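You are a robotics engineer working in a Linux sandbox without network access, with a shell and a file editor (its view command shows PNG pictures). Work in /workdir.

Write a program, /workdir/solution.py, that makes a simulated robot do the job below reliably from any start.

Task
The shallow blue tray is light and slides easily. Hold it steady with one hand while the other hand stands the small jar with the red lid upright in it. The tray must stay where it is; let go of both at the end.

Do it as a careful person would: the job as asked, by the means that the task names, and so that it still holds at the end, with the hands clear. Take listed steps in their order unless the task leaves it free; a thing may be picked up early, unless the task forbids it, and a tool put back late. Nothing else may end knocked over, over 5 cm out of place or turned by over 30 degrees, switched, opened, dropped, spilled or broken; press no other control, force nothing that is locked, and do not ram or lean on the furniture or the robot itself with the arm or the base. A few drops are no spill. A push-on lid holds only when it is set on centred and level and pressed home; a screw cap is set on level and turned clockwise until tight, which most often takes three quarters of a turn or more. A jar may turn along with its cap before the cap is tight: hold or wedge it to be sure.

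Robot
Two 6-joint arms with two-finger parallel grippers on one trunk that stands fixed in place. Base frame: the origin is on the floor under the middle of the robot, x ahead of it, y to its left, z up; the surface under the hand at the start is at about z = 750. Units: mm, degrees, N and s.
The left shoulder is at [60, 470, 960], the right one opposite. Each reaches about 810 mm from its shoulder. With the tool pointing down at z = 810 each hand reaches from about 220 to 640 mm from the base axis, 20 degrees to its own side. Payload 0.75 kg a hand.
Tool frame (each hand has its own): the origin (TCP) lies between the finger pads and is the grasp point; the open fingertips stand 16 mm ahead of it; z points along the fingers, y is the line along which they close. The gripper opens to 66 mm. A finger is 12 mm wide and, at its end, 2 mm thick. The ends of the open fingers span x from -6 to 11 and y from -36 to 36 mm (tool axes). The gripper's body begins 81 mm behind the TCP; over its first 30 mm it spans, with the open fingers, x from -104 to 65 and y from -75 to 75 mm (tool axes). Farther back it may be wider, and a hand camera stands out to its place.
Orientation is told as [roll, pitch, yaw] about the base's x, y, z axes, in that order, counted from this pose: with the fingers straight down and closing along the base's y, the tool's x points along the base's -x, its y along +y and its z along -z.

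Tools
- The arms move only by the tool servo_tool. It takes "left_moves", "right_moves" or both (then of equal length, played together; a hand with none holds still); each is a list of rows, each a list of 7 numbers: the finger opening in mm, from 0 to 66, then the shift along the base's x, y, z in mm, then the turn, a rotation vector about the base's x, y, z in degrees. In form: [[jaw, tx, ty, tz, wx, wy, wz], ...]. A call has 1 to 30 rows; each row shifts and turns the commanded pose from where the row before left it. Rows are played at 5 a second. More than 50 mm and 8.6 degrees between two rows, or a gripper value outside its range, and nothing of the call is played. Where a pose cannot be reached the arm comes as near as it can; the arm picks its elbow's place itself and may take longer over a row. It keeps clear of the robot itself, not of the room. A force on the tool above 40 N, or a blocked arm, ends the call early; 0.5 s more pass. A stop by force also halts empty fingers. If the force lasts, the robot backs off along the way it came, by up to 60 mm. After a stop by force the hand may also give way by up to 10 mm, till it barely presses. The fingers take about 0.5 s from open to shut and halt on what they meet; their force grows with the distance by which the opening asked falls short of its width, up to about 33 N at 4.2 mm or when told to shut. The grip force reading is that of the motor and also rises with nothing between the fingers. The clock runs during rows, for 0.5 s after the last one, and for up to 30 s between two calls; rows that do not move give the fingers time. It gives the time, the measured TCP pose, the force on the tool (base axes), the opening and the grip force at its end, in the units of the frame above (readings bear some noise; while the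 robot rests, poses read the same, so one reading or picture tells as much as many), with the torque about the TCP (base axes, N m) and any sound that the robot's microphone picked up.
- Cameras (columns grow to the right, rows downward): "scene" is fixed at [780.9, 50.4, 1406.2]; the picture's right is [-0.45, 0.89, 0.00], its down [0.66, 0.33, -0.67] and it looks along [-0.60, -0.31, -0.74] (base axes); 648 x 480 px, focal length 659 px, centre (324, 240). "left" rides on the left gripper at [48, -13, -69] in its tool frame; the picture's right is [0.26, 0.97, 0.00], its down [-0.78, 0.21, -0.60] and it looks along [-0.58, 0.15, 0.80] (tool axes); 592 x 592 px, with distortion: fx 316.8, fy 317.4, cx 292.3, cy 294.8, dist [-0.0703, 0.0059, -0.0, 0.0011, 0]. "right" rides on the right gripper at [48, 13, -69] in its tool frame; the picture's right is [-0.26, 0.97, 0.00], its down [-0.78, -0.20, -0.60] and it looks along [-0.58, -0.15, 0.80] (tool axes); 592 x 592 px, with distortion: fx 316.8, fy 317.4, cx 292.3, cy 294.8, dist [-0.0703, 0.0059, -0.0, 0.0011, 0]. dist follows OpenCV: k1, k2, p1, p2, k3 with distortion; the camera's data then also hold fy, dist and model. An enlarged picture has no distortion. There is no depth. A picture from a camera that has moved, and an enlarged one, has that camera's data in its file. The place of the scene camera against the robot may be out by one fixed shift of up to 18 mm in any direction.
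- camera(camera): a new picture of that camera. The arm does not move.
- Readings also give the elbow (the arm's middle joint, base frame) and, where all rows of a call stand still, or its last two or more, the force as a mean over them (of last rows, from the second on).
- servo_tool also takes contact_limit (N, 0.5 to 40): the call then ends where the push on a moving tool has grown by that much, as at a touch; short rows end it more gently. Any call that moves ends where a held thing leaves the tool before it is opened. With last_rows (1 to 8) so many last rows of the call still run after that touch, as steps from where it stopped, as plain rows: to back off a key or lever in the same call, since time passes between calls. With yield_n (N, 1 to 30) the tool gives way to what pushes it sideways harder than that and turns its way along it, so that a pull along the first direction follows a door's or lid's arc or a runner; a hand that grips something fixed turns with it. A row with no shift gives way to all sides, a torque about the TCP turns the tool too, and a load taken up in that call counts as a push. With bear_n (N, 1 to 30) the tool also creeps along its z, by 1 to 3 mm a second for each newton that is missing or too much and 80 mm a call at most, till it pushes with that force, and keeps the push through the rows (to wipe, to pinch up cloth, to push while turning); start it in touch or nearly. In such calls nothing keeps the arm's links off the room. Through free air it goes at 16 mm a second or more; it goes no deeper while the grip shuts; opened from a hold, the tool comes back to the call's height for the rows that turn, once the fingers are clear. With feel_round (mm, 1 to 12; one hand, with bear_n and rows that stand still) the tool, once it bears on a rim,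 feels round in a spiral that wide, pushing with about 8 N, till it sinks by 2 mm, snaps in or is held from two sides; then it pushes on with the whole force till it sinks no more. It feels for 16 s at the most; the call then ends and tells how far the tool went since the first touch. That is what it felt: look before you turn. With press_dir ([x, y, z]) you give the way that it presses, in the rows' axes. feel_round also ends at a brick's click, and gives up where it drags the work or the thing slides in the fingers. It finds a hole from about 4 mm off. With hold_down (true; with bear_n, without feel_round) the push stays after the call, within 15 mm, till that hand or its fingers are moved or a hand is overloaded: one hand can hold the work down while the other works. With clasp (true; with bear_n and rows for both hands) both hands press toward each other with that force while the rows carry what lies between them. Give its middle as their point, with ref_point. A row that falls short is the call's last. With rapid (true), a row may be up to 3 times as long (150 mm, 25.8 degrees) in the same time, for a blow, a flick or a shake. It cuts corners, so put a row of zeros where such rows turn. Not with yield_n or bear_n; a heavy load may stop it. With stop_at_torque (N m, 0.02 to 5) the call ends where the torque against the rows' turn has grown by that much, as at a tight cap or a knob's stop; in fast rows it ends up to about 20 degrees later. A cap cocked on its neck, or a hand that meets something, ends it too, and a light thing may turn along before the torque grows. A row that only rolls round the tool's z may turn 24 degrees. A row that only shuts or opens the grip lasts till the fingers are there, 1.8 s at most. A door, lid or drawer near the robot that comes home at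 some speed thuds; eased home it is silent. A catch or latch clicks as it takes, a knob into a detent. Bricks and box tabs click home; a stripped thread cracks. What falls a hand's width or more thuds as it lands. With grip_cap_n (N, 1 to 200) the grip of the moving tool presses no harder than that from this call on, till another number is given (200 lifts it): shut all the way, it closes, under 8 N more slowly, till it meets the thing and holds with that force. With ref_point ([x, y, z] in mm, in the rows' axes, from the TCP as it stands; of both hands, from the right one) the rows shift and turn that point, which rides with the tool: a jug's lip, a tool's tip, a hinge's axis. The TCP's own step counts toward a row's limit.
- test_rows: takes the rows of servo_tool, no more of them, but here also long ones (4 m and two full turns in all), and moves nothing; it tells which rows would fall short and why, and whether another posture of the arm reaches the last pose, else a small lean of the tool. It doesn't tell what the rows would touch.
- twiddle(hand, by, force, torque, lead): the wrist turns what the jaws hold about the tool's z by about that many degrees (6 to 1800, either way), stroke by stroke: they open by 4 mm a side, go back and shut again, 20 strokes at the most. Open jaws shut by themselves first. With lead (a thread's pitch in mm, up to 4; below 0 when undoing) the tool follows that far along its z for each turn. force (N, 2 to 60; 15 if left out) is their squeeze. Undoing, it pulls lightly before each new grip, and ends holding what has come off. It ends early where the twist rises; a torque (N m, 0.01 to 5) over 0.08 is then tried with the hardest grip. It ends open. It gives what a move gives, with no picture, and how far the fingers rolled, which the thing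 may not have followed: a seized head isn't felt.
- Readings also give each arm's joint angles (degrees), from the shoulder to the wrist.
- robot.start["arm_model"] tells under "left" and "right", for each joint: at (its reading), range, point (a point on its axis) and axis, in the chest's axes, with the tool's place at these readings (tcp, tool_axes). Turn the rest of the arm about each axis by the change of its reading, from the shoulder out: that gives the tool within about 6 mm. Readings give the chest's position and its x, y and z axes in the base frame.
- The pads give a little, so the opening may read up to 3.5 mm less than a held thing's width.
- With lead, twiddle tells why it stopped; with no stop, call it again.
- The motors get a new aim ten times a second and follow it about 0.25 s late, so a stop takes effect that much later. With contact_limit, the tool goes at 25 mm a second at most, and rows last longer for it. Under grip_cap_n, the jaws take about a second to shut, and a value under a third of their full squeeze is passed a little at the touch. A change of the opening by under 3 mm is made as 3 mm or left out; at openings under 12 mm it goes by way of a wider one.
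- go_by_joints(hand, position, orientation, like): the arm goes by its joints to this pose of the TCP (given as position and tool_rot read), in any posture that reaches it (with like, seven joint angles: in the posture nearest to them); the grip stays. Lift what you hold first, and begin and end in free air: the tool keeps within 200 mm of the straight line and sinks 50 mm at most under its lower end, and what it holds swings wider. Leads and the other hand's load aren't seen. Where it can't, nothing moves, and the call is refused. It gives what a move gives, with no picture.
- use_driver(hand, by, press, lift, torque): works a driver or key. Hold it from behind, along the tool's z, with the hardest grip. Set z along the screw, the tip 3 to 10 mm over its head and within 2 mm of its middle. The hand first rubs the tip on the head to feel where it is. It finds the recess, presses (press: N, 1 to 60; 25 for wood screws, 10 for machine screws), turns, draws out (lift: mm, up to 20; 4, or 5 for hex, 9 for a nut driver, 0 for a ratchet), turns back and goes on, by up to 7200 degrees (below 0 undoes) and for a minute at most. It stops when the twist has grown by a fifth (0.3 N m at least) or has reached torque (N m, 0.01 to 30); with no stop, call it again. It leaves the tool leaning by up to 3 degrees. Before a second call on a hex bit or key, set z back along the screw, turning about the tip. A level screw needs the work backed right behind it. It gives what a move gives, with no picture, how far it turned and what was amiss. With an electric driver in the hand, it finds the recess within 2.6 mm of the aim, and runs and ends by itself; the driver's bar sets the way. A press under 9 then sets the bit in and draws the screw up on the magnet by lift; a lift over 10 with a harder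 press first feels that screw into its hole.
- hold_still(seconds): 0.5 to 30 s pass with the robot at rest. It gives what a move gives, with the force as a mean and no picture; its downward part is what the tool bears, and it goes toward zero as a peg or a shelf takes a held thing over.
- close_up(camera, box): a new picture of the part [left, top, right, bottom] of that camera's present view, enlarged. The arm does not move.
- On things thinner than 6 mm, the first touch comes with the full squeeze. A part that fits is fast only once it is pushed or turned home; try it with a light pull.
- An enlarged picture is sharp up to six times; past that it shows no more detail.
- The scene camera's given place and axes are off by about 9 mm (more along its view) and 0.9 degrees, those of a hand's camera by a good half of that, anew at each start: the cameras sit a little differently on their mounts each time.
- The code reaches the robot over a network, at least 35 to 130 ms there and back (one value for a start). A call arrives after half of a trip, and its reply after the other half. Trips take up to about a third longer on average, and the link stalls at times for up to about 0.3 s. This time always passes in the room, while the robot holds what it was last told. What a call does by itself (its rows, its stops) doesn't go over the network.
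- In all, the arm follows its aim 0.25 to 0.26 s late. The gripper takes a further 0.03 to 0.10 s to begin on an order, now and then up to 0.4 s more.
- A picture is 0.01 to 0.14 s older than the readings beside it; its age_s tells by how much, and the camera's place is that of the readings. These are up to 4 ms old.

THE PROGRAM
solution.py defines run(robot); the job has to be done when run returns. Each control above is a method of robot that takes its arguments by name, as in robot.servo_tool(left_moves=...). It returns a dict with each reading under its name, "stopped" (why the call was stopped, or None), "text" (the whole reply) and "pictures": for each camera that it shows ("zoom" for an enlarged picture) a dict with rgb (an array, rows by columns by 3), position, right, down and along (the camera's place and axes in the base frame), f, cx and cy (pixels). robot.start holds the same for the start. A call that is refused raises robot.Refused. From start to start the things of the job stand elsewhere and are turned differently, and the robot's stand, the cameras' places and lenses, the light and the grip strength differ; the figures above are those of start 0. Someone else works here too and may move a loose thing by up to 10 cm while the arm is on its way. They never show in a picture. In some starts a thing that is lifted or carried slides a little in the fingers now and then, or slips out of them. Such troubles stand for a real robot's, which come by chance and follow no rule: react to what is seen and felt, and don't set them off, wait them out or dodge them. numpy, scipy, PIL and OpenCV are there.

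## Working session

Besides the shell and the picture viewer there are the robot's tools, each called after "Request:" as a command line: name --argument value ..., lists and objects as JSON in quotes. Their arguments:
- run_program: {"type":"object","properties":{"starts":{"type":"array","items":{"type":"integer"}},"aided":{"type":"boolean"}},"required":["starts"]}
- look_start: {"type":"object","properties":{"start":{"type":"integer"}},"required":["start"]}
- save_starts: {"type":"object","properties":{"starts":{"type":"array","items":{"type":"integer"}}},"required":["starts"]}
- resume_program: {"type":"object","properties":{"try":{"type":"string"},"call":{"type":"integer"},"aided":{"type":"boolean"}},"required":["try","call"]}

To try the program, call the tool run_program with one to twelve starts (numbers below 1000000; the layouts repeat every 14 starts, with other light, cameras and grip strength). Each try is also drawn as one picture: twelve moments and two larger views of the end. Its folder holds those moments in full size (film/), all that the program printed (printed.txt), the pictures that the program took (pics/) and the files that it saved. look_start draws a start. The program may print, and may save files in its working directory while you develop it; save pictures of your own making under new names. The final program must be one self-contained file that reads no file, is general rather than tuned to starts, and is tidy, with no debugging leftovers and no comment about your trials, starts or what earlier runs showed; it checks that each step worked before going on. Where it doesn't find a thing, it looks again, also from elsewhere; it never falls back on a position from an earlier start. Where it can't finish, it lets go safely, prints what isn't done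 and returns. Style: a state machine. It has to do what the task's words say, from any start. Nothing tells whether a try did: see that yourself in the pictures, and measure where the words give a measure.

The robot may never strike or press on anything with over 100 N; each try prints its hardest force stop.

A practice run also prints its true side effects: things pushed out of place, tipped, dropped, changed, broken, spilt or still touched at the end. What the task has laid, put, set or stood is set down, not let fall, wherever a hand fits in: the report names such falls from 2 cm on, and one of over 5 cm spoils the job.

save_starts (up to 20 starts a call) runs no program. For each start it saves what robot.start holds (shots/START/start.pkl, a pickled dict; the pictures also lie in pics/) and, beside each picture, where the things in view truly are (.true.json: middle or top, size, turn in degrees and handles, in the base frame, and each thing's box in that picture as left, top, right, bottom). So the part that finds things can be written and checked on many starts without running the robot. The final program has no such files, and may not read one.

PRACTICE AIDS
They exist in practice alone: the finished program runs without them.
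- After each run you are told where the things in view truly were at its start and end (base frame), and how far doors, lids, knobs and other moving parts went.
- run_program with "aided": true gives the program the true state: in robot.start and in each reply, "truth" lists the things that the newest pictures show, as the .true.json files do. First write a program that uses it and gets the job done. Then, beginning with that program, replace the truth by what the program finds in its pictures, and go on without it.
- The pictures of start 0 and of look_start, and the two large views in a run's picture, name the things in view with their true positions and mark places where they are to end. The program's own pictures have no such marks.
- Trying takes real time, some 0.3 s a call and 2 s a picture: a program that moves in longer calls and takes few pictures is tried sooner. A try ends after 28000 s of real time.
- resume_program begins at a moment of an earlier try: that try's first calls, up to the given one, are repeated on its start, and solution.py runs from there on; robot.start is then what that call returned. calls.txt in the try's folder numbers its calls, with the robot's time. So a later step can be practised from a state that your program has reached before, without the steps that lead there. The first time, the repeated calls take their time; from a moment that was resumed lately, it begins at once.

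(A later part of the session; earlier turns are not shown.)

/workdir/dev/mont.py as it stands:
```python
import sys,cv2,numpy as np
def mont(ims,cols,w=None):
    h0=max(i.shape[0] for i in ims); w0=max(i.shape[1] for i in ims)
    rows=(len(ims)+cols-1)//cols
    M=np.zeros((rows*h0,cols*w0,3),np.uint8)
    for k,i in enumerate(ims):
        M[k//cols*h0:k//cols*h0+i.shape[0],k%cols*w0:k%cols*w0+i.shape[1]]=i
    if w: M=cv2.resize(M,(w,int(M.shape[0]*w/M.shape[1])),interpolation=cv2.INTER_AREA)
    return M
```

Request:
run_program --starts '[1,2,3]' --aided true

```text
start 1: the program ran to its end; ended at 9 s after 13 calls; force stops 0; side effects: none; picture: runs/003_start1/film.png
truly, at the start (base frame, mm): blue motor tray middle [315.0, 177.0, 767.0], turned 51.0 degrees; M3 parts jar middle [322.0, -90.0, 777.0], turned -90.0 degrees; blue motor tray top [315.0, 177.0, 752.0], turned 51.0 degrees; red jar lid middle [322.0, -90.0, 802.0], turned -90.0 degrees; blue jar lid middle [322.0, -210.0, 802.0], turned -90.0 degrees; M2 parts jar middle [322.0, -210.0, 777.0], turned -90.0 degrees; circuit board middle [575.0, 255.0, 756.0], turned -84.0 degrees; circuit board middle [575.0, 180.0, 756.0], turned -98.0 degrees; parts dish middle [585.0, 102.0, 762.0], turned -90.0 degrees; radio throttle stick middle [614.0, 6.0, 811.0], turned to -25.0 degrees (shut -25.0, open 25.0); radio pitch stick middle [626.0, -86.0, 814.0], turned to -0.0 degrees (shut -25.0, open 25.0); battery checker middle [565.0, -200.0, 766.0], turned 0.0 degrees; radio power button middle [622.0, -40.0, 792.0], slid to -0.0 (shut 0.0, open 2.0); radio yaw gimbal middle [626.0, 6.0, 788.0], turned to 0.0 degrees (shut -25.0, open 25.0); radio roll gimbal middle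 [626.0, -86.0, 788.0], turned to 0.0 degrees (shut -25.0, open 25.0); solder wire tube middle [701.0, 258.0, 757.0], turned -20.0 degrees
truly, at the end (base frame, mm): blue motor tray middle [315.0, 177.0, 767.0], turned 51.0 degrees; M3 parts jar middle [322.0, -90.0, 777.0], turned -90.0 degrees; blue motor tray top [315.0, 177.0, 752.0], turned 51.0 degrees; circuit board middle [575.0, 255.0, 756.0], turned -84.0 degrees; soldering iron middle [713.0, 370.0, 790.0], turned 0.0 degrees; charger mode dial middle [724.0, -302.0, 800.0], turned to 30.0 degrees (shut -30.0, open 30.0); red jar lid middle [322.0, -90.0, 802.0], turned -90.0 degrees; charger start button middle [719.0, -335.0, 794.0], slid to -0.0 (shut 0.0, open 2.0); charger stop button middle [719.0, -357.0, 794.0], slid to -0.0 (shut 0.0, open 2.0); radio controller middle [628.0, -40.0, 774.0], turned -90.0 degrees; soldering iron cord middle [609.0, 506.0, 756.0]; battery charger middle [750.0, -340.0, 779.0], turned -90.0 degrees; charger power switch middle [767.0, -384.0, 805.0], turned to -20.0 degrees (shut -20.0, open 20.0); soldering station switch middle [800.0, 468.0, 833.0], turned to -20.0 degrees (shut -20.0, open 20.0); brass wool middle [810.0, 285.0, 769.0], slid to -0.0 (shut 0.0, open 7.0); brass wool tip cleaner middle [810.0, 285.0, 761.0], turned -90.0 degrees
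truly, parts that move: radio throttle stick turns from -25 (shut) to 25 (open) degrees: -25 at the start, -25 to -25 on the way, -25 at the end; radio pitch stick turns from -25 (shut) to 25 (open) degrees: -0 at the start, -0 to -0 on the way, -0 at the end; radio power button slides from 0 (shut) to 2 (open) mm: -0 at the start, -0 to -0 on the way, -0 at the end; radio yaw gimbal turns from -25 (shut) to 25 (open) degrees: 0 at the start, 0 to 0 on the way, 0 at the end; radio roll gimbal turns from -25 (shut) to 25 (open) degrees: 0 at the start, 0 to 0 on the way, 0 at the end; radio beeper switch turns from -20 (shut) to 20 (open) degrees: -20 at the start, -20 to -20 on the way, -20 at the end; charger mode dial turns from -30 (shut) to 30 (open) degrees: 30 at the start, 30 to 30 on the way, 30 at the end; charger start button slides from 0 (shut) to 2 (open) mm: -0 at the start, -0 to -0 on the way, -0 at the end
{'stopped': None, 'text': 'taken', 'taken': ''}

start 2: the program ran to its end; ended at 9 s after 13 calls; force stops 0; side effects: none; picture: runs/003_start2/film.png
truly, at the start (base frame, mm): blue motor tray middle [492.0, 32.0, 767.0], turned 7.0 degrees; M3 parts jar middle [574.0, -90.0, 777.0], turned -90.0 degrees; blue motor tray top [492.0, 32.0, 752.0], turned 7.0 degrees; red jar lid middle [574.0, -90.0, 802.0], turned -90.0 degrees; blue jar lid middle [574.0, -210.0, 802.0], turned -90.0 degrees; M2 parts jar middle [574.0, -210.0, 777.0], turned -90.0 degrees; battery checker middle [665.0, -200.0, 766.0], turned 0.0 degrees; circuit board middle [675.0, 180.0, 756.0], turned -98.0 degrees; yellow battery middle [645.0, -300.0, 768.0], turned -90.0 degrees; parts dish middle [685.0, 102.0, 762.0], turned -90.0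 degrees
truly, at the end (base frame, mm): blue motor tray middle [492.0, 32.0, 767.0], turned 7.0 degrees; M3 parts jar middle [574.0, -90.0, 777.0], turned -90.0 degrees; blue motor tray top [492.0, 32.0, 752.0], turned 7.0 degrees; blue jar lid middle [574.0, -210.0, 802.0], turned -90.0 degrees; M2 parts jar middle [574.0, -210.0, 777.0], turned -90.0 degrees; red jar lid middle [574.0, -90.0, 802.0], turned -90.0 degrees; yellow battery middle [645.0, -300.0, 768.0], turned -90.0 degrees; battery checker middle [665.0, -200.0, 766.0], turned 0.0 degrees; charge lead plug middle [712.0, -236.0, 754.0], turned 180.0 degrees; charge lead middle [737.0, -181.0, 753.0]; soldering iron middle [813.0, 370.0, 790.0], turned 0.0 degrees; radio controller middle [728.0, -40.0, 774.0], turned -90.0 degrees; charger mode dial middle [824.0, -302.0, 800.0], turned to 30.0 degrees (shut -30.0, open 30.0); charger start button middle [819.0, -335.0, 794.0], slid to -0.0 (shut 0.0, open 2.0); charger stop button middle [819.0, -357.0, 794.0], slid to -0.0 (shut 0.0, open 2.0); battery charger middle [850.0, -340.0, 779.0], turned -90.0 degrees
truly, parts that move: radio pitch stick turns from -25 (shut) to 25 (open) degrees: -0 at the start, -0 to -0 on the way, -0 at the end; radio roll gimbal turns from -25 (shut) to 25 (open) degrees: 0 at the start, 0 to 0 on the way, 0 at the end; radio beeper switch turns from -20 (shut) to 20 (open) degrees: -20 at the start, -20 to -20 on the way, -20 at the end; charger mode dial turns from -30 (shut) to 30 (open) degrees: 30 at the start, 30 to 30 on the way, 30 at the end; charger start button slides from 0 (shut) to 2 (open) mm: -0 at the start, -0 to -0 on the way, -0 at the end; charger stop button slides from 0 (shut) to 2 (open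) mm: -0 at the start, -0 to -0 on the way, -0 at the end
{'stopped': None, 'text': 'taken', 'taken': ''}

start 3: the program ran to its end; ended at 9 s after 13 calls; force stops 0; side effects: none; picture: runs/003_start3/film.png
truly, at the start (base frame, mm): blue motor tray middle [397.0, 138.0, 767.0], turned 163.0 degrees; M3 parts jar middle [430.0, -78.0, 777.0], turned -90.0 degrees; blue motor tray top [397.0, 138.0, 752.0], turned 163.0 degrees; red jar lid middle [430.0, -78.0, 802.0], turned -90.0 degrees; blue jar lid middle [430.0, -198.0, 802.0], turned -90.0 degrees; M2 parts jar middle [430.0, -198.0, 777.0], turned -90.0 degrees; battery checker middle [615.0, -250.0, 766.0], turned 0.0 degrees; radio pitch stick middle [676.0, -136.0, 814.0], turned to -0.0 degrees (shut -25.0, open 25.0); radio throttle stick middle [664.0, -44.0, 811.0], turned to -25.0 degrees (shut -25.0, open 25.0); radio power button middle [672.0, -90.0, 792.0], slid to -0.0 (shut 0.0, open 2.0); radio roll gimbal middle [676.0, -136.0, 788.0], turned to 0.0 degrees (shut -25.0, open 25.0); radio controller middle [678.0, -90.0, 774.0], turned -90.0 degrees; yellow battery middle [595.0, -350.0, 768.0], turned -90.0 degrees; radio yaw gimbal middle [676.0, -44.0, 788.0], turned to 0.0 degrees (shut -25.0, open 25.0); radio beeper switch middle [708.0, -148.0, 803.0], turned to -20.0 degrees (shut -20.0, open 20.0); parts dish middle [635.0, 52.0, 762.0], turned -90.0 degrees
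truly, at the end (base frame, mm): blue motor tray middle [397.0, 138.0, 767.0], turned 163.0 degrees; M3 parts jar middle [430.0, -78.0, 777.0], turned -90.0 degrees; blue motor tray top [397.0, 138.0, 752.0], turned 163.0 degrees; blue jar lid middle [430.0, -198.0, 802.0], turned -90.0 degrees; M2 parts jar middle [430.0, -198.0, 777.0], turned -90.0 degrees; battery checker middle [615.0, -250.0, 766.0], turned 0.0 degrees; red jar lid middle [430.0, -78.0, 802.0], turned -90.0 degrees; radio throttle stick middle [664.0, -44.0, 811.0], turned to -25.0 degrees (shut -25.0, open 25.0); soldering iron middle [762.0, 320.0, 790.0], turned 0.0 degrees; radio controller middle [678.0, -90.0, 774.0], turned -90.0 degrees; soldering iron cord middle [659.0, 456.0, 756.0]; radio yaw gimbal middle [676.0, -44.0, 788.0], turned to 0.0 degrees (shut -25.0, open 25.0); charger mode dial middle [774.0, -352.0, 800.0], turned to 30.0 degrees (shut -30.0, open 30.0); iron stand middle [750.0, 320.0, 775.0], turned -90.0 degrees; charger start button middle [769.0, -385.0, 794.0], slid to -0.0 (shut 0.0, open 2.0); charger stop button middle [769.0, -407.0, 794.0], slid to -0.0 (shut 0.0, open 2.0)
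truly, parts that move: radio pitch stick turns from -25 (shut) to 25 (open) degrees: -0 at the start, -0 to -0 on the way, -0 at the end; radio throttle stick turns from -25 (shut) to 25 (open) degrees: -25 at the start, -25 to -25 on the way, -25 at the end; radio power button slides from 0 (shut) to 2 (open) mm: -0 at the start, -0 to -0 on the way, -0 at the end; radio roll gimbal turns from -25 (shut) to 25 (open) degrees: 0 at the start, 0 to 0 on the way, 0 at the end; radio yaw gimbal turns from -25 (shut) to 25 (open) degrees: 0 at the start, 0 to 0 on the way, 0 at the end; radio beeper switch turns from -20 (shut) to 20 (open) degrees: -20 at the start, -20 to -20 on the way, -20 at the end; charger mode dial turns from -30 (shut) to 30 (open) degrees: 30 at the start, 30 to 30 on the way, 30 at the end; charger start button slides from 0 (shut) to 2 (open) mm: -0 at the start, -0 to -0 on the way, -0 at the end
{'stopped': None, 'text': 'taken', 'taken': ''}
```

```bash
cd /workdir; python3 -c "
import sys,pickle; sys.path.insert(0,'dev')
from mont import *
log=pickle.load(open('runs/003_start2/log.pkl','rb'))
ims=[r['pictures'][t]['rgb'][...,::-1] for c in ['left','right'] for t,r in log if t==c]
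ims=[(255*(i/255.)**0.5).astype(np.uint8) for i in ims]
cv2.imwrite('dev/t.png',mont(ims,4,2000))
from scipy.spatial.transform import Rotation as Rot
R0=np.diag([-1.,1,-1])
np.set_printoptions(precision=3,suppress=True,linewidth=200)
for s in range(20):
    d=pickle.load(open(f'shots/{s}/start.pkl','rb'))
    for h in ['left','right']:
        R=Rot.from_euler('xyz',d[h+'_tool_rot'],degrees=True).as_matrix()@R0
        p=d['pictures'][h]
        if h=='left' or s<4: print(s,h,(R.T@(p['position']-d[h+'_position'])).round(1),R.T@p['along'],R.T@p['right'],p['f'],p['fy'],p['cx'],p['cy'],p['dist'],p['rgb'].shape, d['pictures']['scene']['f'],d['pictures']['scene'].get('dist'))
"
```

```text
0 left [ 47.5 -12.8 -69.5] [-0.577  0.152  0.802] [ 0.255  0.967 -0.001] 316.8 317.4 292.3 294.8 [-0.07   0.006 -0.     0.001  0.   ] (592, 592, 3) 659.4 None
0 right [ 47.5  12.8 -70.1] [-0.577 -0.153  0.802] [-0.257  0.966 -0.001] 316.8 317.4 292.3 294.8 [-0.07   0.006 -0.     0.001  0.   ] (592, 592, 3) 659.4 None
1 left [ 48.4 -12.3 -69.8] [-0.576  0.152  0.803] [ 0.255  0.967 -0.001] 316.8 317.4 292.3 294.8 [-0.07   0.006 -0.     0.001  0.   ] (592, 592, 3) 654.8 None
1 right [ 48.   12.2 -70. ] [-0.577 -0.153  0.803] [-0.256  0.967  0.   ] 316.8 317.4 292.3 294.8 [-0.07   0.006 -0.     0.001  0.   ] (592, 592, 3) 654.8 None
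2 left [ 48.5 -12.8 -69.7] [-0.577  0.152  0.803] [0.257 0.966 0.002] 316.8 317.4 292.3 294.8 [-0.07   0.006 -0.     0.001  0.   ] (592, 592, 3) 659.4 None
2 right [ 47.8  12.2 -70.4] [-0.577 -0.154  0.802] [-0.255  0.967  0.002] 316.8 317.4 292.3 294.8 [-0.07   0.006 -0.     0.001  0.   ] (592, 592, 3) 659.4 None
3 left [ 47.8 -12.1 -69.5] [-0.577  0.152  0.802] [0.256 0.967 0.001] 316.8 317.4 292.3 294.8 [-0.07   0.006 -0.     0.001  0.   ] (592, 592, 3) 621.5 None
3 right [ 49.2  12.8 -69.5] [-0.577 -0.152  0.803] [-0.255  0.967 -0.   ] 316.8 317.4 292.3 294.8 [-0.07   0.006 -0.     0.001  0.   ] (592, 592, 3) 621.5 None
4 left [ 48.  -12.1 -69.6] [-0.576  0.154  0.803] [ 0.256  0.967 -0.001] 316.8 317.4 292.3 294.8 [-0.07   0.006 -0.     0.001  0.   ] (592, 592, 3) 659.4 None
5 left [ 47.3 -12.  -69.8] [-0.578  0.152  0.802] [0.257 0.967 0.002] 316.8 317.4 292.3 294.8 [-0.07   0.006 -0.     0.001  0.   ] (592, 592, 3) 610.8 None
6 left [ 47.7 -12.2 -69.9] [-0.576  0.152  0.803] [0.256 0.967 0.   ] 316.8 317.4 292.3 294.8 [-0.07   0.006 -0.     0.001  0.   ] (592, 592, 3) 659.4 None
7 left [ 48.  -13.2 -69.7] [-0.577  0.153  0.802] [ 0.255  0.967 -0.   ] 316.8 317.4 292.3 294.8 [-0.07   0.006 -0.     0.001  0.   ] (592, 592, 3) 646.5 None
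8 left [ 48.5 -13.4 -69.8] [-0.578  0.153  0.802] [0.257 0.967 0.001] 316.8 317.4 292.3 294.8 [-0.07   0.006 -0.     0.001  0.   ] (592, 592, 3) 620.6 None
9 left [ 48.2 -12.8 -69.9] [-0.576  0.153  0.803] [ 0.257  0.967 -0.   ] 316.8 317.4 292.3 294.8 [-0.07   0.006 -0.     0.001  0.   ] (592, 592, 3) 659.4 None
10 left [ 47.9 -13.1 -69.8] [-0.577  0.152  0.803] [0.256 0.967 0.001] 316.8 317.4 292.3 294.8 [-0.07   0.006 -0.     0.001  0.   ] (592, 592, 3) 624.0 None
11 left [ 47.2 -12.7 -70. ] [-0.577  0.152  0.802] [0.256 0.967 0.001] 316.8 317.4 292.3 294.8 [-0.07   0.006 -0.     0.001  0.   ] (592, 592, 3) 609.8 None
12 left [ 48.1 -12.5 -69.7] [-0.578  0.152  0.802] [0.255 0.967 0.   ] 316.8 317.4 292.3 294.8 [-0.07   0.006 -0.     0.001  0.   ] (592, 592, 3) 659.4 None
13 left [ 47.6 -12.8 -70. ] [-0.577  0.153  0.802] [0.257 0.966 0.001] 316.8 317.4 292.3 294.8 [-0.07   0.006 -0.     0.001  0.   ] (592, 592, 3) 659.4 None
14 left [ 47.4 -13.1 -69.6] [-0.577  0.152  0.802] [0.257 0.966 0.003] 316.8 317.4 292.3 294.8 [-0.07   0.006 -0.     0.001  0.   ] (592, 592, 3) 659.4 None
15 left [ 48.  -12.5 -69.9] [-0.576  0.152  0.803] [ 0.254  0.967 -0.001] 316.8 317.4 292.3 294.8 [-0.07   0.006 -0.     0.001  0.   ] (592, 592, 3) 632.1 None
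16 left [ 48.  -12.8 -69.5] [-0.576  0.154  0.803] [ 0.256  0.967 -0.001] 316.8 317.4 292.3 294.8 [-0.07   0.006 -0.     0.001  0.   ] (592, 592, 3) 600.6 None
17 left [ 48.4 -13.3 -69.6] [-0.578  0.153  0.802] [ 0.255  0.967 -0.001] 316.8 317.4 292.3 294.8 [-0.07   0.006 -0.     0.001  0.   ] (592, 592, 3) 659.4 None
18 left [ 48.2 -12.9 -69.9] [-0.575  0.154  0.803] [ 0.258  0.966 -0.   ] 316.8 317.4 292.3 294.8 [-0.07   0.006 -0.     0.001  0.   ] (592, 592, 3) 659.4 None
19 left [ 47.7 -13.1 -69.7] [-0.577  0.154  0.802] [ 0.256  0.967 -0.001] 316.8 317.4 292.3 294.8 [-0.07   0.006 -0.     0.001  0.   ] (592, 592, 3) 659.4 None
```

View /workdir/dev/t.png

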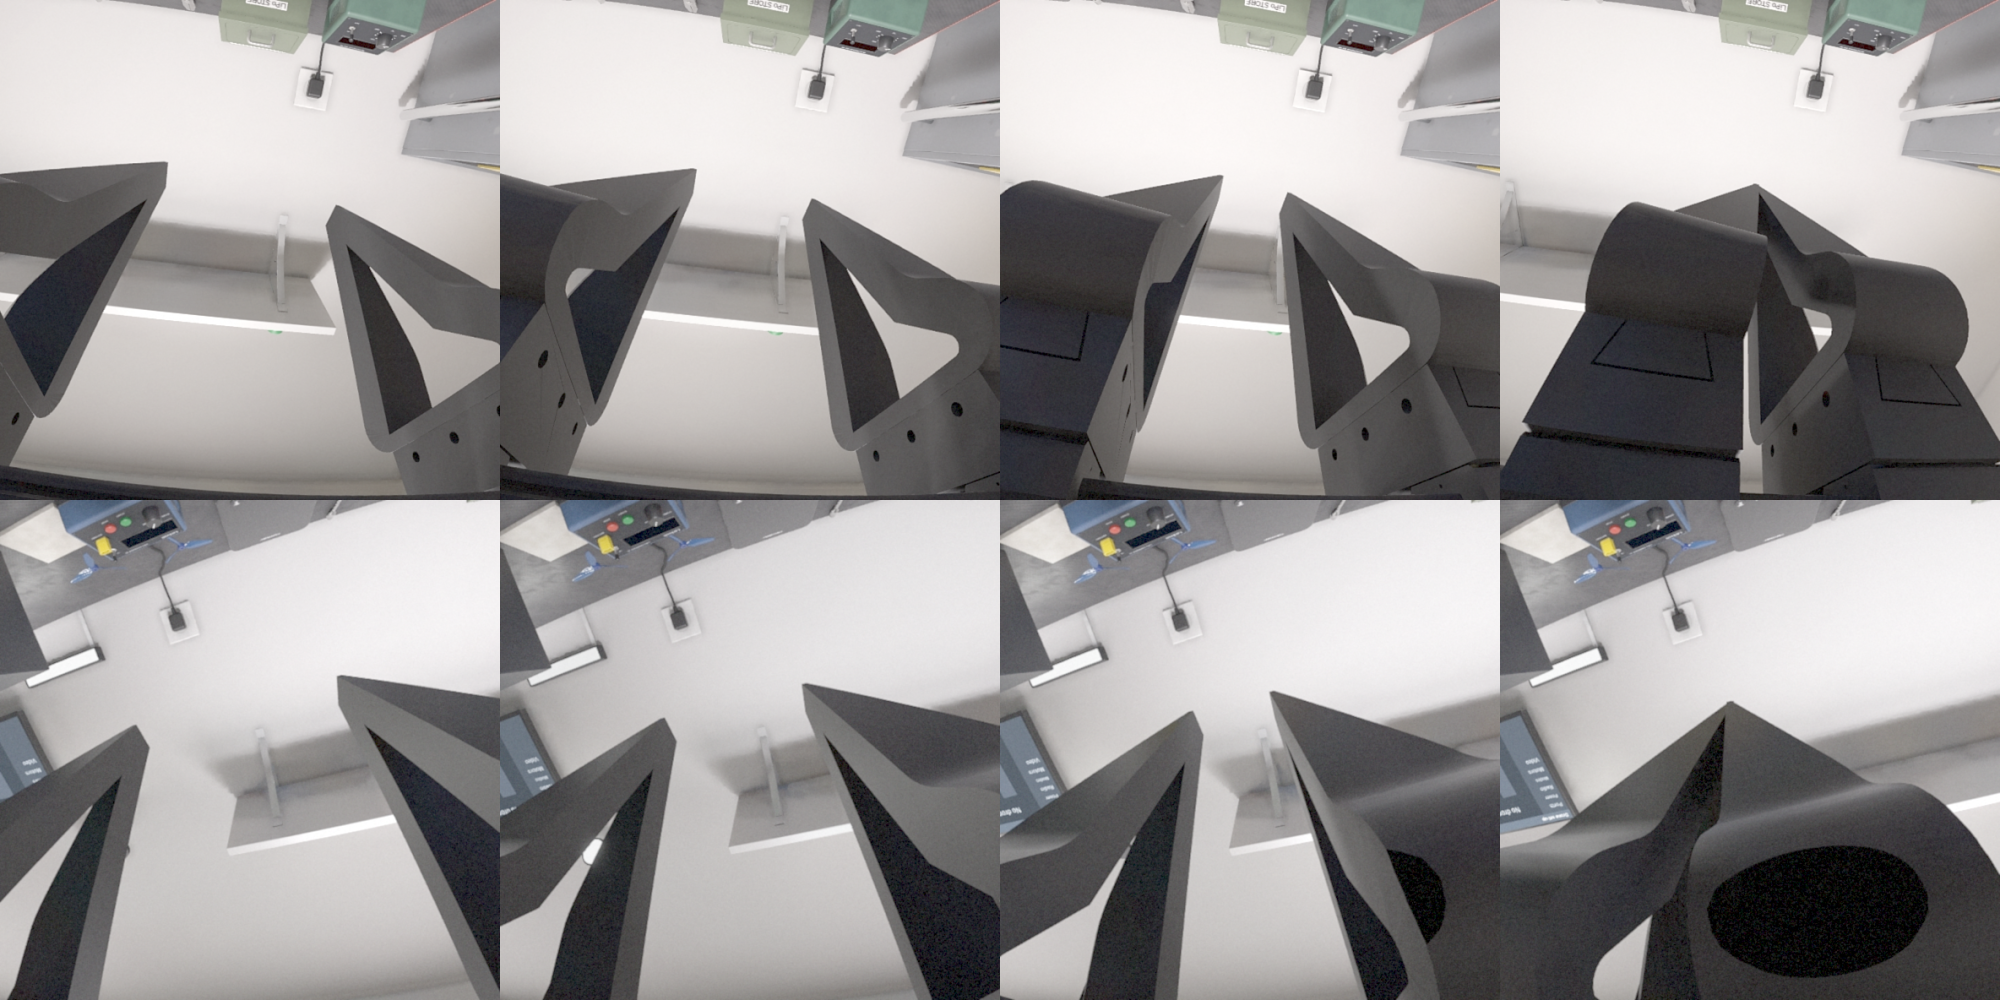

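```bash
cd /workdir; cat > dev/fingerfit.py <<'E'
import pickle,cv2,numpy as np,sys
sys.path.insert(0,'dev')
from mont import mont
from scipy.optimize import least_squares
from scipy.spatial.transform import Rotation as Rot
from scipy.ndimage import map_coordinates, distance_transform_edt as edt
np.set_printoptions(precision=2,suppress=True,linewidth=200)
def nominal(h):
    s=1 if h=='left' else -1
    al=np.array([-.577,.1525*s,.8025]);al/=np.linalg.norm(al)
    r=np.array([.256*s,.967,0]);r-=al*(r@al);r/=np.linalg.norm(r)
    return np.c_[r,np.cross(al,r),al],np.array([48,-12.7*s,-69.8])
def proj(P,p):
    x=P[:,0]/P[:,2];y=P[:,1]/P[:,2];k1,k2,p1,p2,_=p['dist'];r=x*x+y*y;g=1+k1*r+k2*r*r
    return np.c_[(x*g+2*p1*x*y+p2*(r+2*x*x))*p['f']+p['cx'],(y*g+p1*(r+2*y*y)+2*p2*x*y)*p['fy']+p['cy']]-0.5
data=[];cams=[]
for s in [1,2,3]:
    log=pickle.load(open(f'runs/003_start{s}/log.pkl','rb'))
    for t,r in log:
        if t=='jaw': last=r
        if t in('left','right') and last[t+'_gripper_width']>10:
            p=r['pictures'][t];g=cv2.GaussianBlur(p['rgb'].mean(2).astype(np.float32),(0,0),.6)
            m=g<95
            sd=np.where(m,-(edt(m)-.5),edt(~m)-.5)
            if (s,t) not in cams: cams.append((s,t))
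            data.append((cams.index((s,t)),t,last[t+'_gripper_width'],p,cv2.GaussianBlur(sd,(0,0),.7)))
def model(m,w):
    ax,bx,y0,th,e1x,e1y,e3x,e3y,k=m
    out=[]
    for sg in(1,-1):
        y=k*w/2+y0
        A=np.array([ax,y+th,16]);Ai=np.array([ax,y,16]);B=np.array([bx,y,16])
        t=np.linspace(2,24,12)[:,None];t3=np.linspace(2,45,14)[:,None]
        P=np.r_[A+t*[e1x,e1y,-1],Ai+(B-Ai)*np.linspace(.2,.8,5)[:,None],B+t3*[e3x,e3y,-1]]
        out.append(P*[1,sg,1])
    return np.concatenate(out)
def uv(x,d):
    c,h,w,p,sd=d;R,t=nominal(h);e=x[9+6*c:15+6*c]
    R=Rot.from_rotvec(e[3:],degrees=True).as_matrix()@R
    return proj((model(x[:9],w)-t-e[:3])@R,p)
def res(x):
    r=[map_coordinates(d[4],uv(x,d).T[::-1],order=1,mode='nearest') for d in data]
    e=x[9:].reshape(-1,6)
    return np.concatenate(r+[(e/[8,8,8,.4,.4,.4]).ravel()*.5,[(x[0]+x[1]-5)*5]])
x=np.r_[8,-3,0,1,.35,.4,-.35,0,1,np.zeros(6*len(cams))]
for fs in(10,3,.7):
    x=least_squares(res,x,loss='soft_l1',f_scale=fs).x
print(x[:9].round(3).tolist());print(x[9:].reshape(-1,6),cams);print(np.median(abs(res(x))),np.percentile(abs(res(x)),95))
ims=[]
for d in data:
    i=d[3]['rgb'][...,::-1].copy()
    for u in uv(x,d): cv2.circle(i,tuple(int(round(a*8)) for a in u),10,(0,0,255),-1,cv2.LINE_AA,3)
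    ims.append(i[150:480])
cv2.imwrite('dev/t.png',mont(ims[6:15],3,1700))
E
python3 dev/fingerfit.py
```

```text
[6.163, -1.159, 0.055, 0.846, 0.097, 0.403, -0.502, 0.104, 0.748]
[[-21.99   4.35  14.58   0.38   6.69  -0.26]
 [-19.27  -2.13  18.83  -0.45   6.02   0.43]
 [-21.34   2.04  11.66  -0.28   6.4   -0.15]
 [-21.4   -1.49  25.74   0.18   6.11  -0.09]
 [-12.41   4.21  22.    -0.27   6.63  -1.19]
 [-25.75  -7.03  20.98   0.47   6.65   0.17]] [(1, 'left'), (1, 'right'), (2, 'left'), (2, 'right'), (3, 'left'), (3, 'right')]
0.28946854098861313 18.42360882120205
```

View /workdir/dev/t.png

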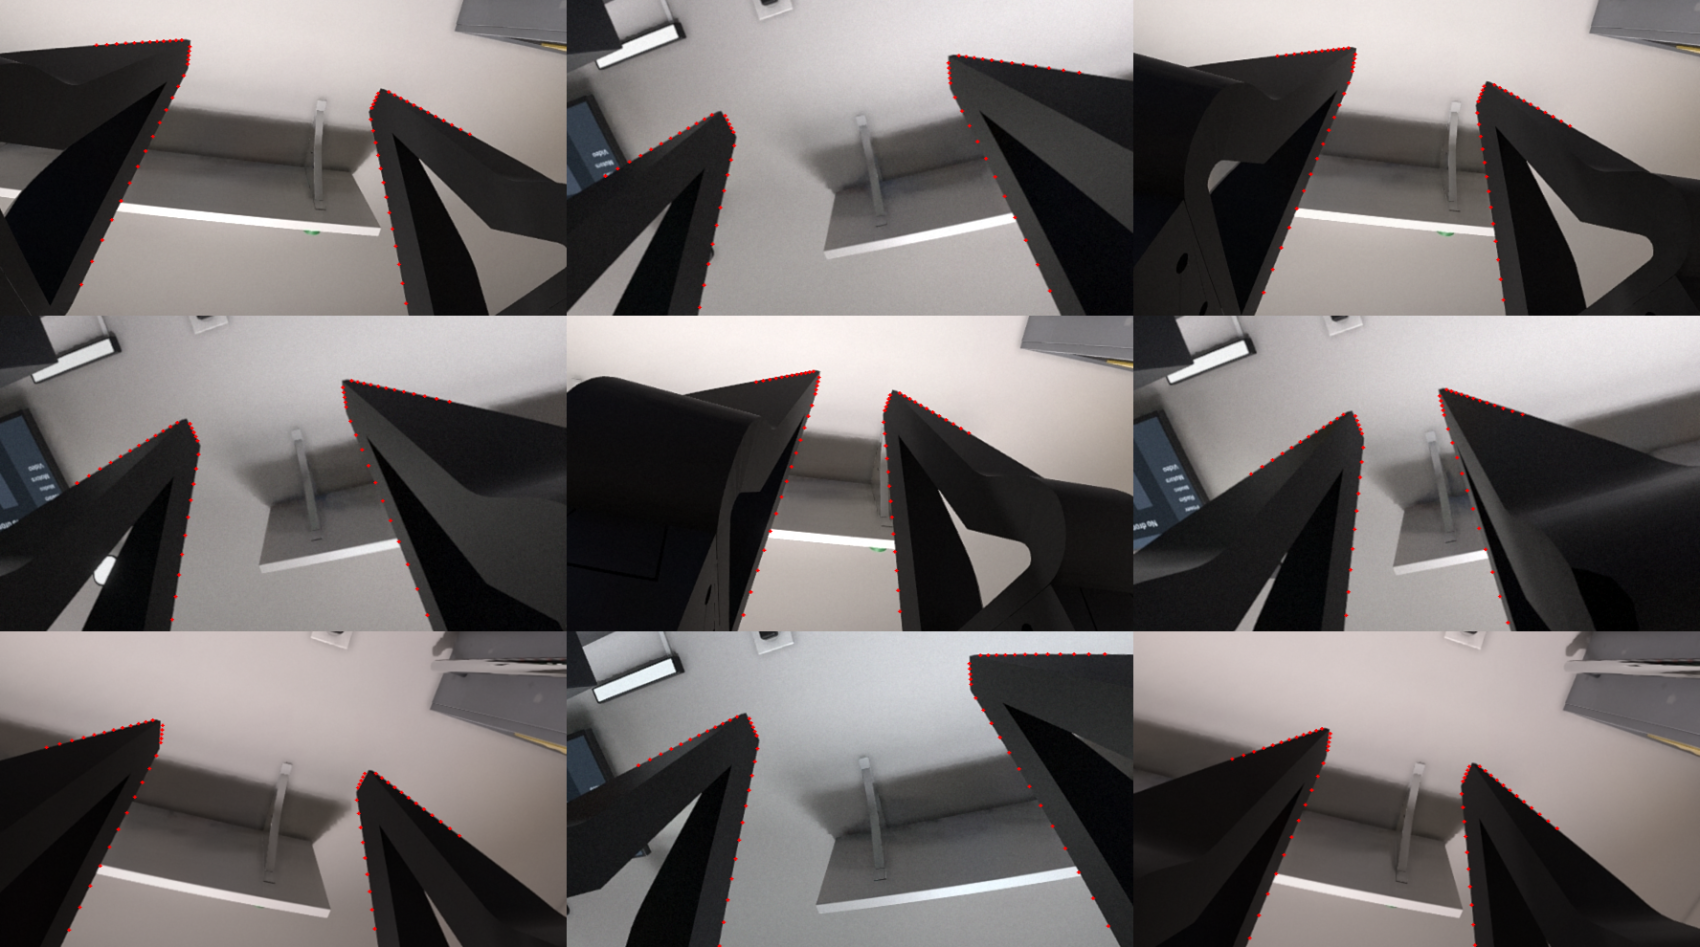

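```bash
cd /workdir; cat > dev/fingerfit2.py <<'E'
exec(open('dev/fingerfit.py').read().split('x=np.r_[8,-3')[0])
data=[(c,h,w,p,np.log(cv2.GaussianBlur(p['rgb'].max(2).astype(np.float32),(0,0),.8)+60)) for c,h,w,p,sd in data]
for s in range(20):
    d=pickle.load(open(f'shots/{s}/start.pkl','rb'))
    for h in('left','right'):
        if (s,h) not in cams: cams.append((s,h))
        p=d['pictures'][h]
        data.append((cams.index((s,h)),h,d[h+'_gripper_width'],p,np.log(cv2.GaussianBlur(p['rgb'].max(2).astype(np.float32),(0,0),.8)+60)))
def normals(u):
    n=[]
    for f,sg in((0,1),(31,-1)):
        for a,b,s2 in((0,12,1),(12,17,-1),(17,31,-1)):
            t=np.gradient(u[f+a:f+b],axis=0);t/=np.linalg.norm(t,axis=1)[:,None]
            n.append(np.c_[t[:,1],-t[:,0]]*sg*s2)
    return np.concatenate(n)
x=np.r_[7.4,-2.4,0,1.1,.2,.4,-.38,.1,1,np.zeros(6*len(cams))]
def samp(g,u): return map_coordinates(g,[u[...,1],u[...,0]],order=1,mode='nearest')
def coarse():
  for c in range(len(cams)):
    best=(-1e9,None);ds=[d for d in data if d[0]==c and d[2]>60]
    G=np.stack(np.meshgrid(*[np.arange(-12,12.1,1)]*3),-1).reshape(-1,3);sc=0
    for d in ds:
        R,t=nominal(d[1]);M=model(x[:9],d[2]);n=normals(proj((M-t)@R,d[3]))
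        u=proj(((M[None]-t-G[:,None])@R).reshape(-1,3),d[3]).reshape(len(G),-1,2)
        sc=sc+np.clip(samp(d[4],u+4*n)-samp(d[4],u-4*n),-.2,.2).mean(1)
    x[9+6*c:15+6*c]=np.r_[G[sc.argmax()],0,0,0]
for rep in range(2):
  coarse()
  for rad in(10,6,4,3):
    tg=[]
    for d in data:
        u=uv(x,d);n=normals(u);s=np.arange(-rad,rad+.1,.25)
        q=u[:,None]+s[None,:,None]*n[:,None]
        G=np.exp(d[4]);e=samp(G,q+n[:,None])-samp(G,q-n[:,None]);k=e.argmax(1)
        tg.append((q[np.arange(len(u)),k],n,np.clip(e.max(1)/15,0,1)))
    W=[np.ones(62) for d in data]
    for it in range(2):
        def res(x):
            r=[((uv(x,d)-q)*n).sum(1)*w*ww for d,(q,n,w),ww in zip(data,tg,W)]
            e=x[9:].reshape(-1,6)
            return np.concatenate(r+[(e/[4,4,4,.3,.3,.3]).ravel()*.5,[(x[0]+x[1]-5)*.1,(x[8]-1)*1000]])
        for gn in range(2):
            r0=res(x);J=np.zeros((len(r0),len(x)))
            for i in range(9):
                y=x.copy();y[i]+=1e-4;J[:,i]=(res(y)-r0)/1e-4
            own=np.r_[np.repeat([d[0] for d in data],62),np.repeat(np.arange(len(cams)),6),-1,-1]
            for i in range(6):
                y=x.copy();y[9+i::6]+=1e-4;dr=(res(y)-r0)/1e-4;ok=own>=0;J[np.where(ok)[0],9+6*own[ok]+i]=dr[ok]
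            x=x-np.linalg.solve(J.T@J,J.T@r0)
        W=[1/np.sqrt(1+(((uv(x,d)-q)*n).sum(1)/(rad/6))**2) for d,(q,n,w) in zip(data,tg)]
  print(x[:9].round(3).tolist())
e=x[9:].reshape(-1,6)
for c,a in zip(cams,e): print(c,a)
print(e.mean(0),e.std(0));print(np.median(abs(res(x))),np.percentile(abs(res(x)),95))
pickle.dump((x,cams),open('dev/fingers.pkl','wb'))
ims=[]
for d in data:
    i=d[3]['rgb'][...,::-1].copy()
    for u in uv(x,d): cv2.circle(i,tuple(int(round(a*8)) for a in u),14,(0,0,255),-1,cv2.LINE_AA,3)
    ims.append(i[150:480])
cv2.imwrite('dev/t.png',mont(ims[18:],5,1700))
E
time python3 dev/fingerfit2.py
```

```text
[8.643, -1.158, -0.054, 1.881, 0.207, 0.434, -0.353, 0.097, 1.0]
[8.638, -1.153, -0.05, 1.946, 0.208, 0.43, -0.352, 0.097, 1.0]
(1, 'left') [-1.88  1.73 -5.65  0.51 -0.02 -0.14]
(1, 'right') [ 0.98  0.93  0.87 -0.72 -0.6   0.18]
(2, 'left') [-0.7  -1.37 -9.04 -0.17 -0.28 -0.11]
(2, 'right') [-2.94  2.16 10.18  0.1  -0.64 -0.12]
(3, 'left') [ 9.52  2.24  7.72 -0.01 -0.18 -0.74]
(3, 'right') [-8.12 -5.18  2.85  0.39 -0.01  0.21]
(0, 'left') [-2.3   3.06  1.51 -0.54  0.02  0.29]
(0, 'right') [-3.75 -1.45  4.02  0.21 -0.02 -0.09]
(4, 'left') [ 0.45  0.39  6.55  0.4  -0.06 -0.32]
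(4, 'right') [ 0.93  4.99  9.12 -0.3  -0.21  0.54]
(5, 'left') [3.51 1.39 0.14 0.29 0.57 0.22]
(5, 'right') [-3.65 -0.08  1.08  0.27  0.01 -0.15]
(6, 'left') [-2.97 -0.17  4.54  0.1   0.25 -0.49]
(6, 'right') [-3.23 -0.58  1.35  0.26  0.18  0.12]
(7, 'left') [-4.74 -2.42 -1.36 -0.53  0.04 -1.13]
(7, 'right') [ 0.65  4.24 -5.33 -0.4   0.   -0.03]
(8, 'left') [-3.4  -0.99 12.38  0.17 -0.29  0.08]
(8, 'right') [-4.96  0.81 10.42 -0.09  0.09  0.08]
(9, 'left') [11.97  0.35  2.87  0.2   0.18 -0.27]
(9, 'right') [ 3.38  1.64 -1.68 -0.47 -0.1   0.47]
(10, 'left') [ 0.47 -1.99  0.6  -0.07  0.38  0.1 ]
(10, 'right') [ 4.41  2.08  4.09 -0.03 -0.16 -0.23]
(11, 'left') [-1.65 -0.47 -3.49 -0.17  0.26 -0.62]
(11, 'right') [-3.95  0.64  9.37 -0.1   0.04  0.24]
(12, 'left') [2.4  0.04 0.65 0.24 0.93 0.5 ]
(12, 'right') [-3.8  -3.5  -1.92  0.04  0.22 -0.16]
(13, 'left') [-1.22 -3.15  2.5  -0.02 -0.02 -0.36]
(13, 'right') [ 3.24 -0.2  -1.57  0.08 -0.08  0.34]
(14, 'left') [ 3.3  -0.23  1.92 -0.31 -0.28 -0.12]
(14, 'right') [-1.84 -6.13 12.69  0.63 -0.2  -0.11]
(15, 'left') [ 2.64 -4.26  9.62 -0.23  0.91  0.13]
(15, 'right') [-3.29  0.79  5.9   0.37 -0.92 -0.14]
(16, 'left') [-1.85  4.93  2.16 -0.49  0.3  -0.27]
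(16, 'right') [ 2.08  0.1   7.45  0.06  0.01 -0.11]
(17, 'left') [ 6.34 -0.5  -5.82 -0.06  0.07  0.46]
(17, 'right') [ 2.26  2.32 -2.21  0.19  0.21  0.06]
(18, 'left') [ 5.17  9.33 -3.31 -0.09 -0.24 -0.4 ]
(18, 'right') [-5.04  1.71  1.85  0.18 -0.24  0.4 ]
(19, 'left') [-2.69 -5.45  5.79  0.04  0.48  0.63]
(19, 'right') [ 1.09 -0.96 -8.26  0.03 -0.1   0.4 ]
[-0.08  0.17  2.26 -0.    0.01 -0.02] [4.08 2.94 5.45 0.3  0.35 0.37]
0.18845444312258364 0.4662032748741964
real	0m17.683s
user	0m20.730s
sys	0m0.547s
```

View /workdir/dev/t.png

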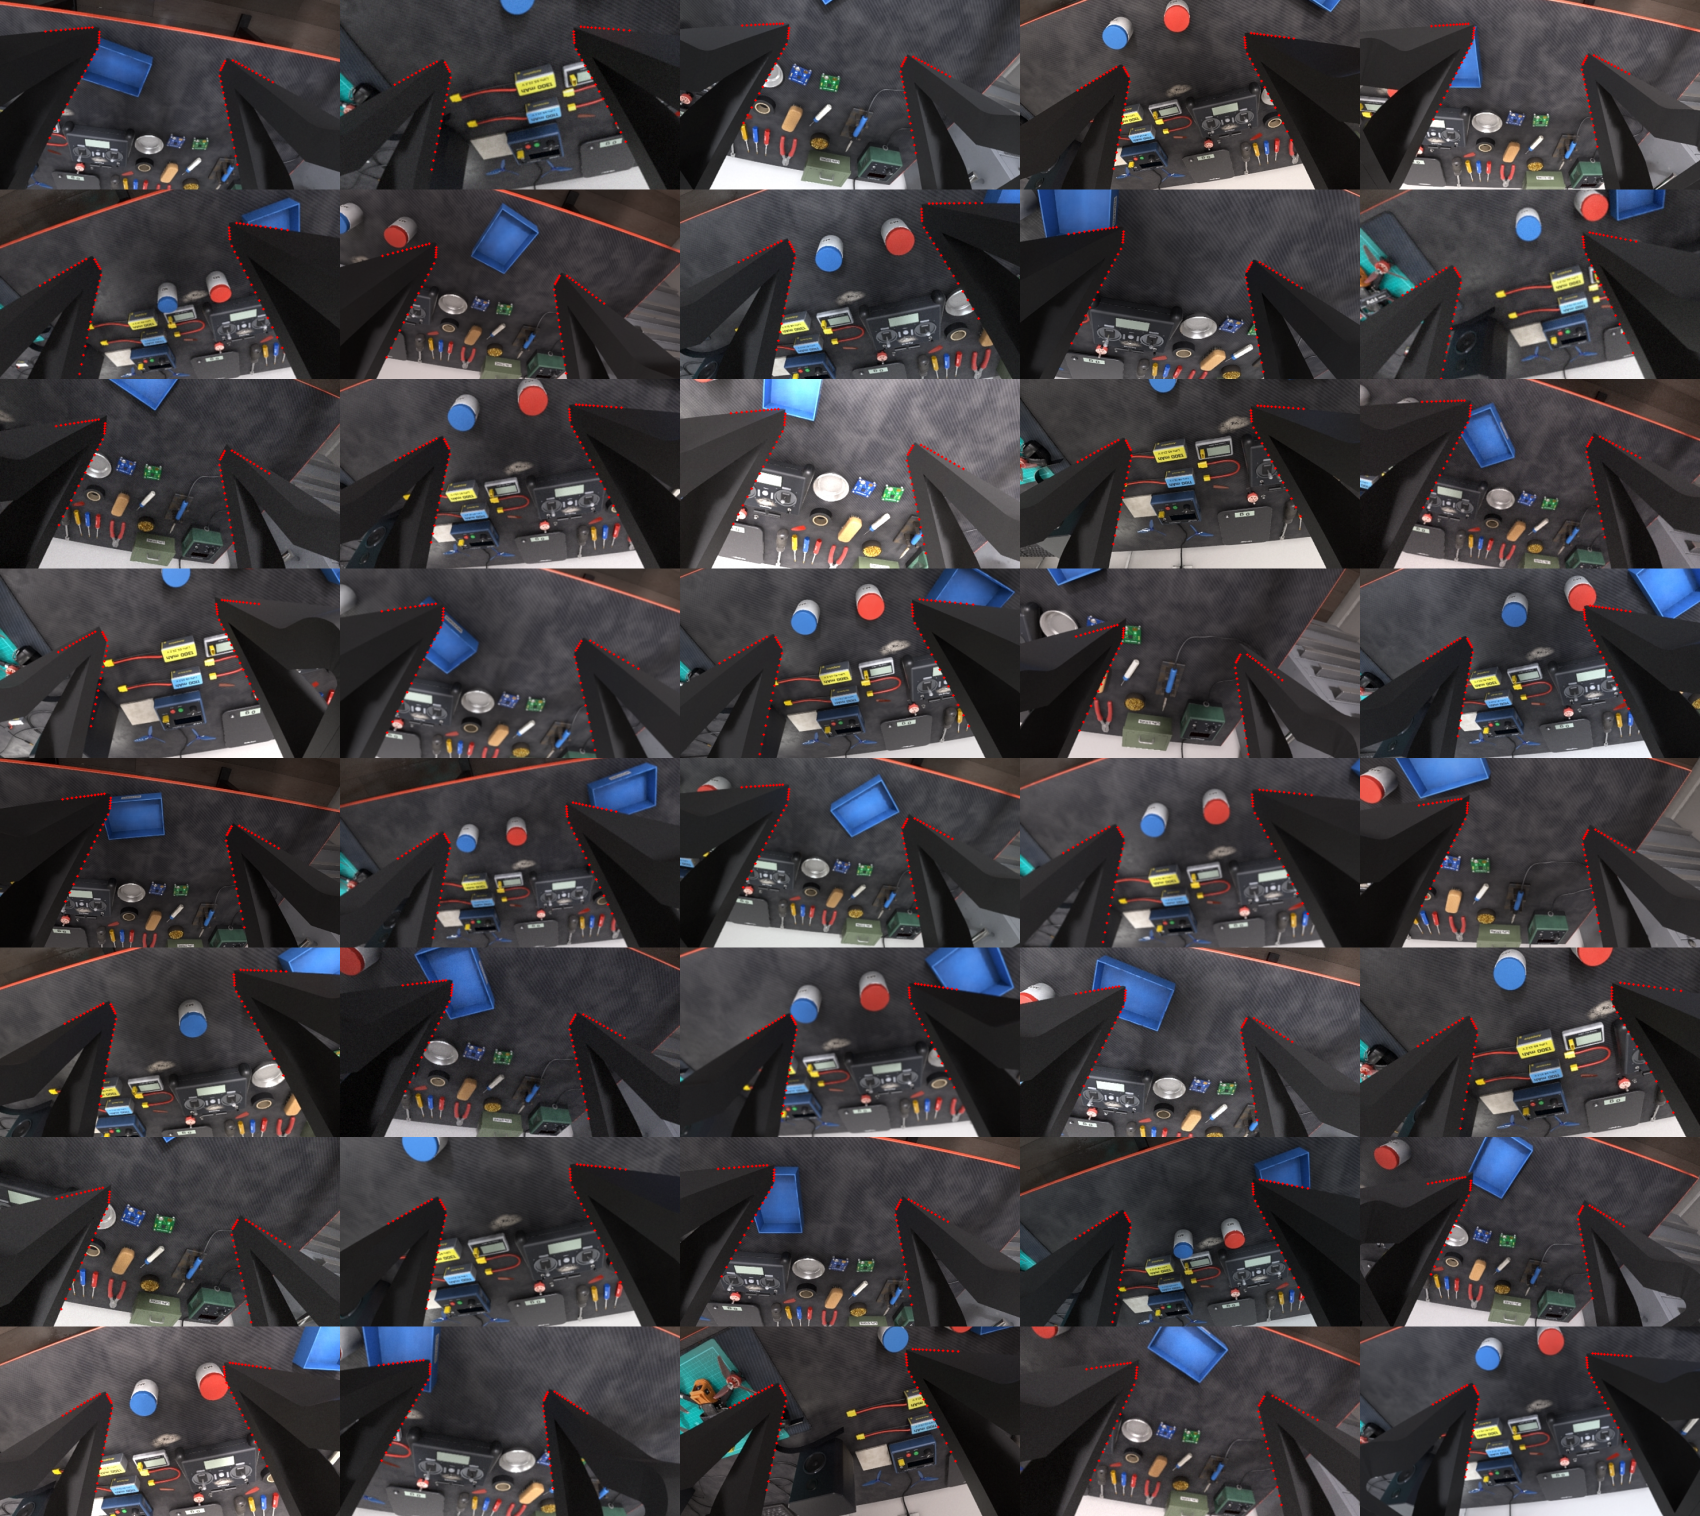

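```bash
cd /workdir; python3 -c "
import sys,pickle; sys.path.insert(0,'dev')
from mont import *
ims=[]
for s,c in [(12,'scene'),(6,'left'),(14,'scene'),(9,'scene'),(0,'right'),(13,'left')]:
    d=pickle.load(open(f'shots/{s}/start.pkl','rb'))
    a=cv2.GaussianBlur(d['pictures'][c]['rgb'].astype(np.float32),(0,0),1)[:480,:592]
    r,g,b=a.transpose(2,0,1)
    blue=(b-r)/(b+r+30); red=(r-np.maximum(g,b))/(r+np.maximum(g,b)+30)
    o=(a*0.5).astype(np.uint8)[...,::-1].copy()
    o[blue>.1]=(120,0,0);o[blue>.16]=(255,80,0);o[blue>.25]=(255,255,0)
    o[red>.1]=(0,0,120);o[red>.16]=(0,80,255);o[red>.25]=(0,255,255)
    ims.append(o)
cv2.imwrite('dev/t.png',mont(ims,3,1600))
a=cv2.imread('runs/002_start8/pics/012_zoom.png')[270:360,140:220]
b=cv2.imread('shots/6/pics/000_left.png')[80:170,0:100]
c=cv2.imread('shots/8/pics/000_scene.png')[215:330,240:310]
e=cv2.imread('shots/4/pics/000_left.png')[50:160,0:190]
cv2.imwrite('dev/t2.png',np.hstack([cv2.resize(i,None,fx=400/i.shape[0],fy=400/i.shape[0],interpolation=cv2.INTER_CUBIC) for i in (a,b,c,e)]))
"
```

```text
(no output)
```

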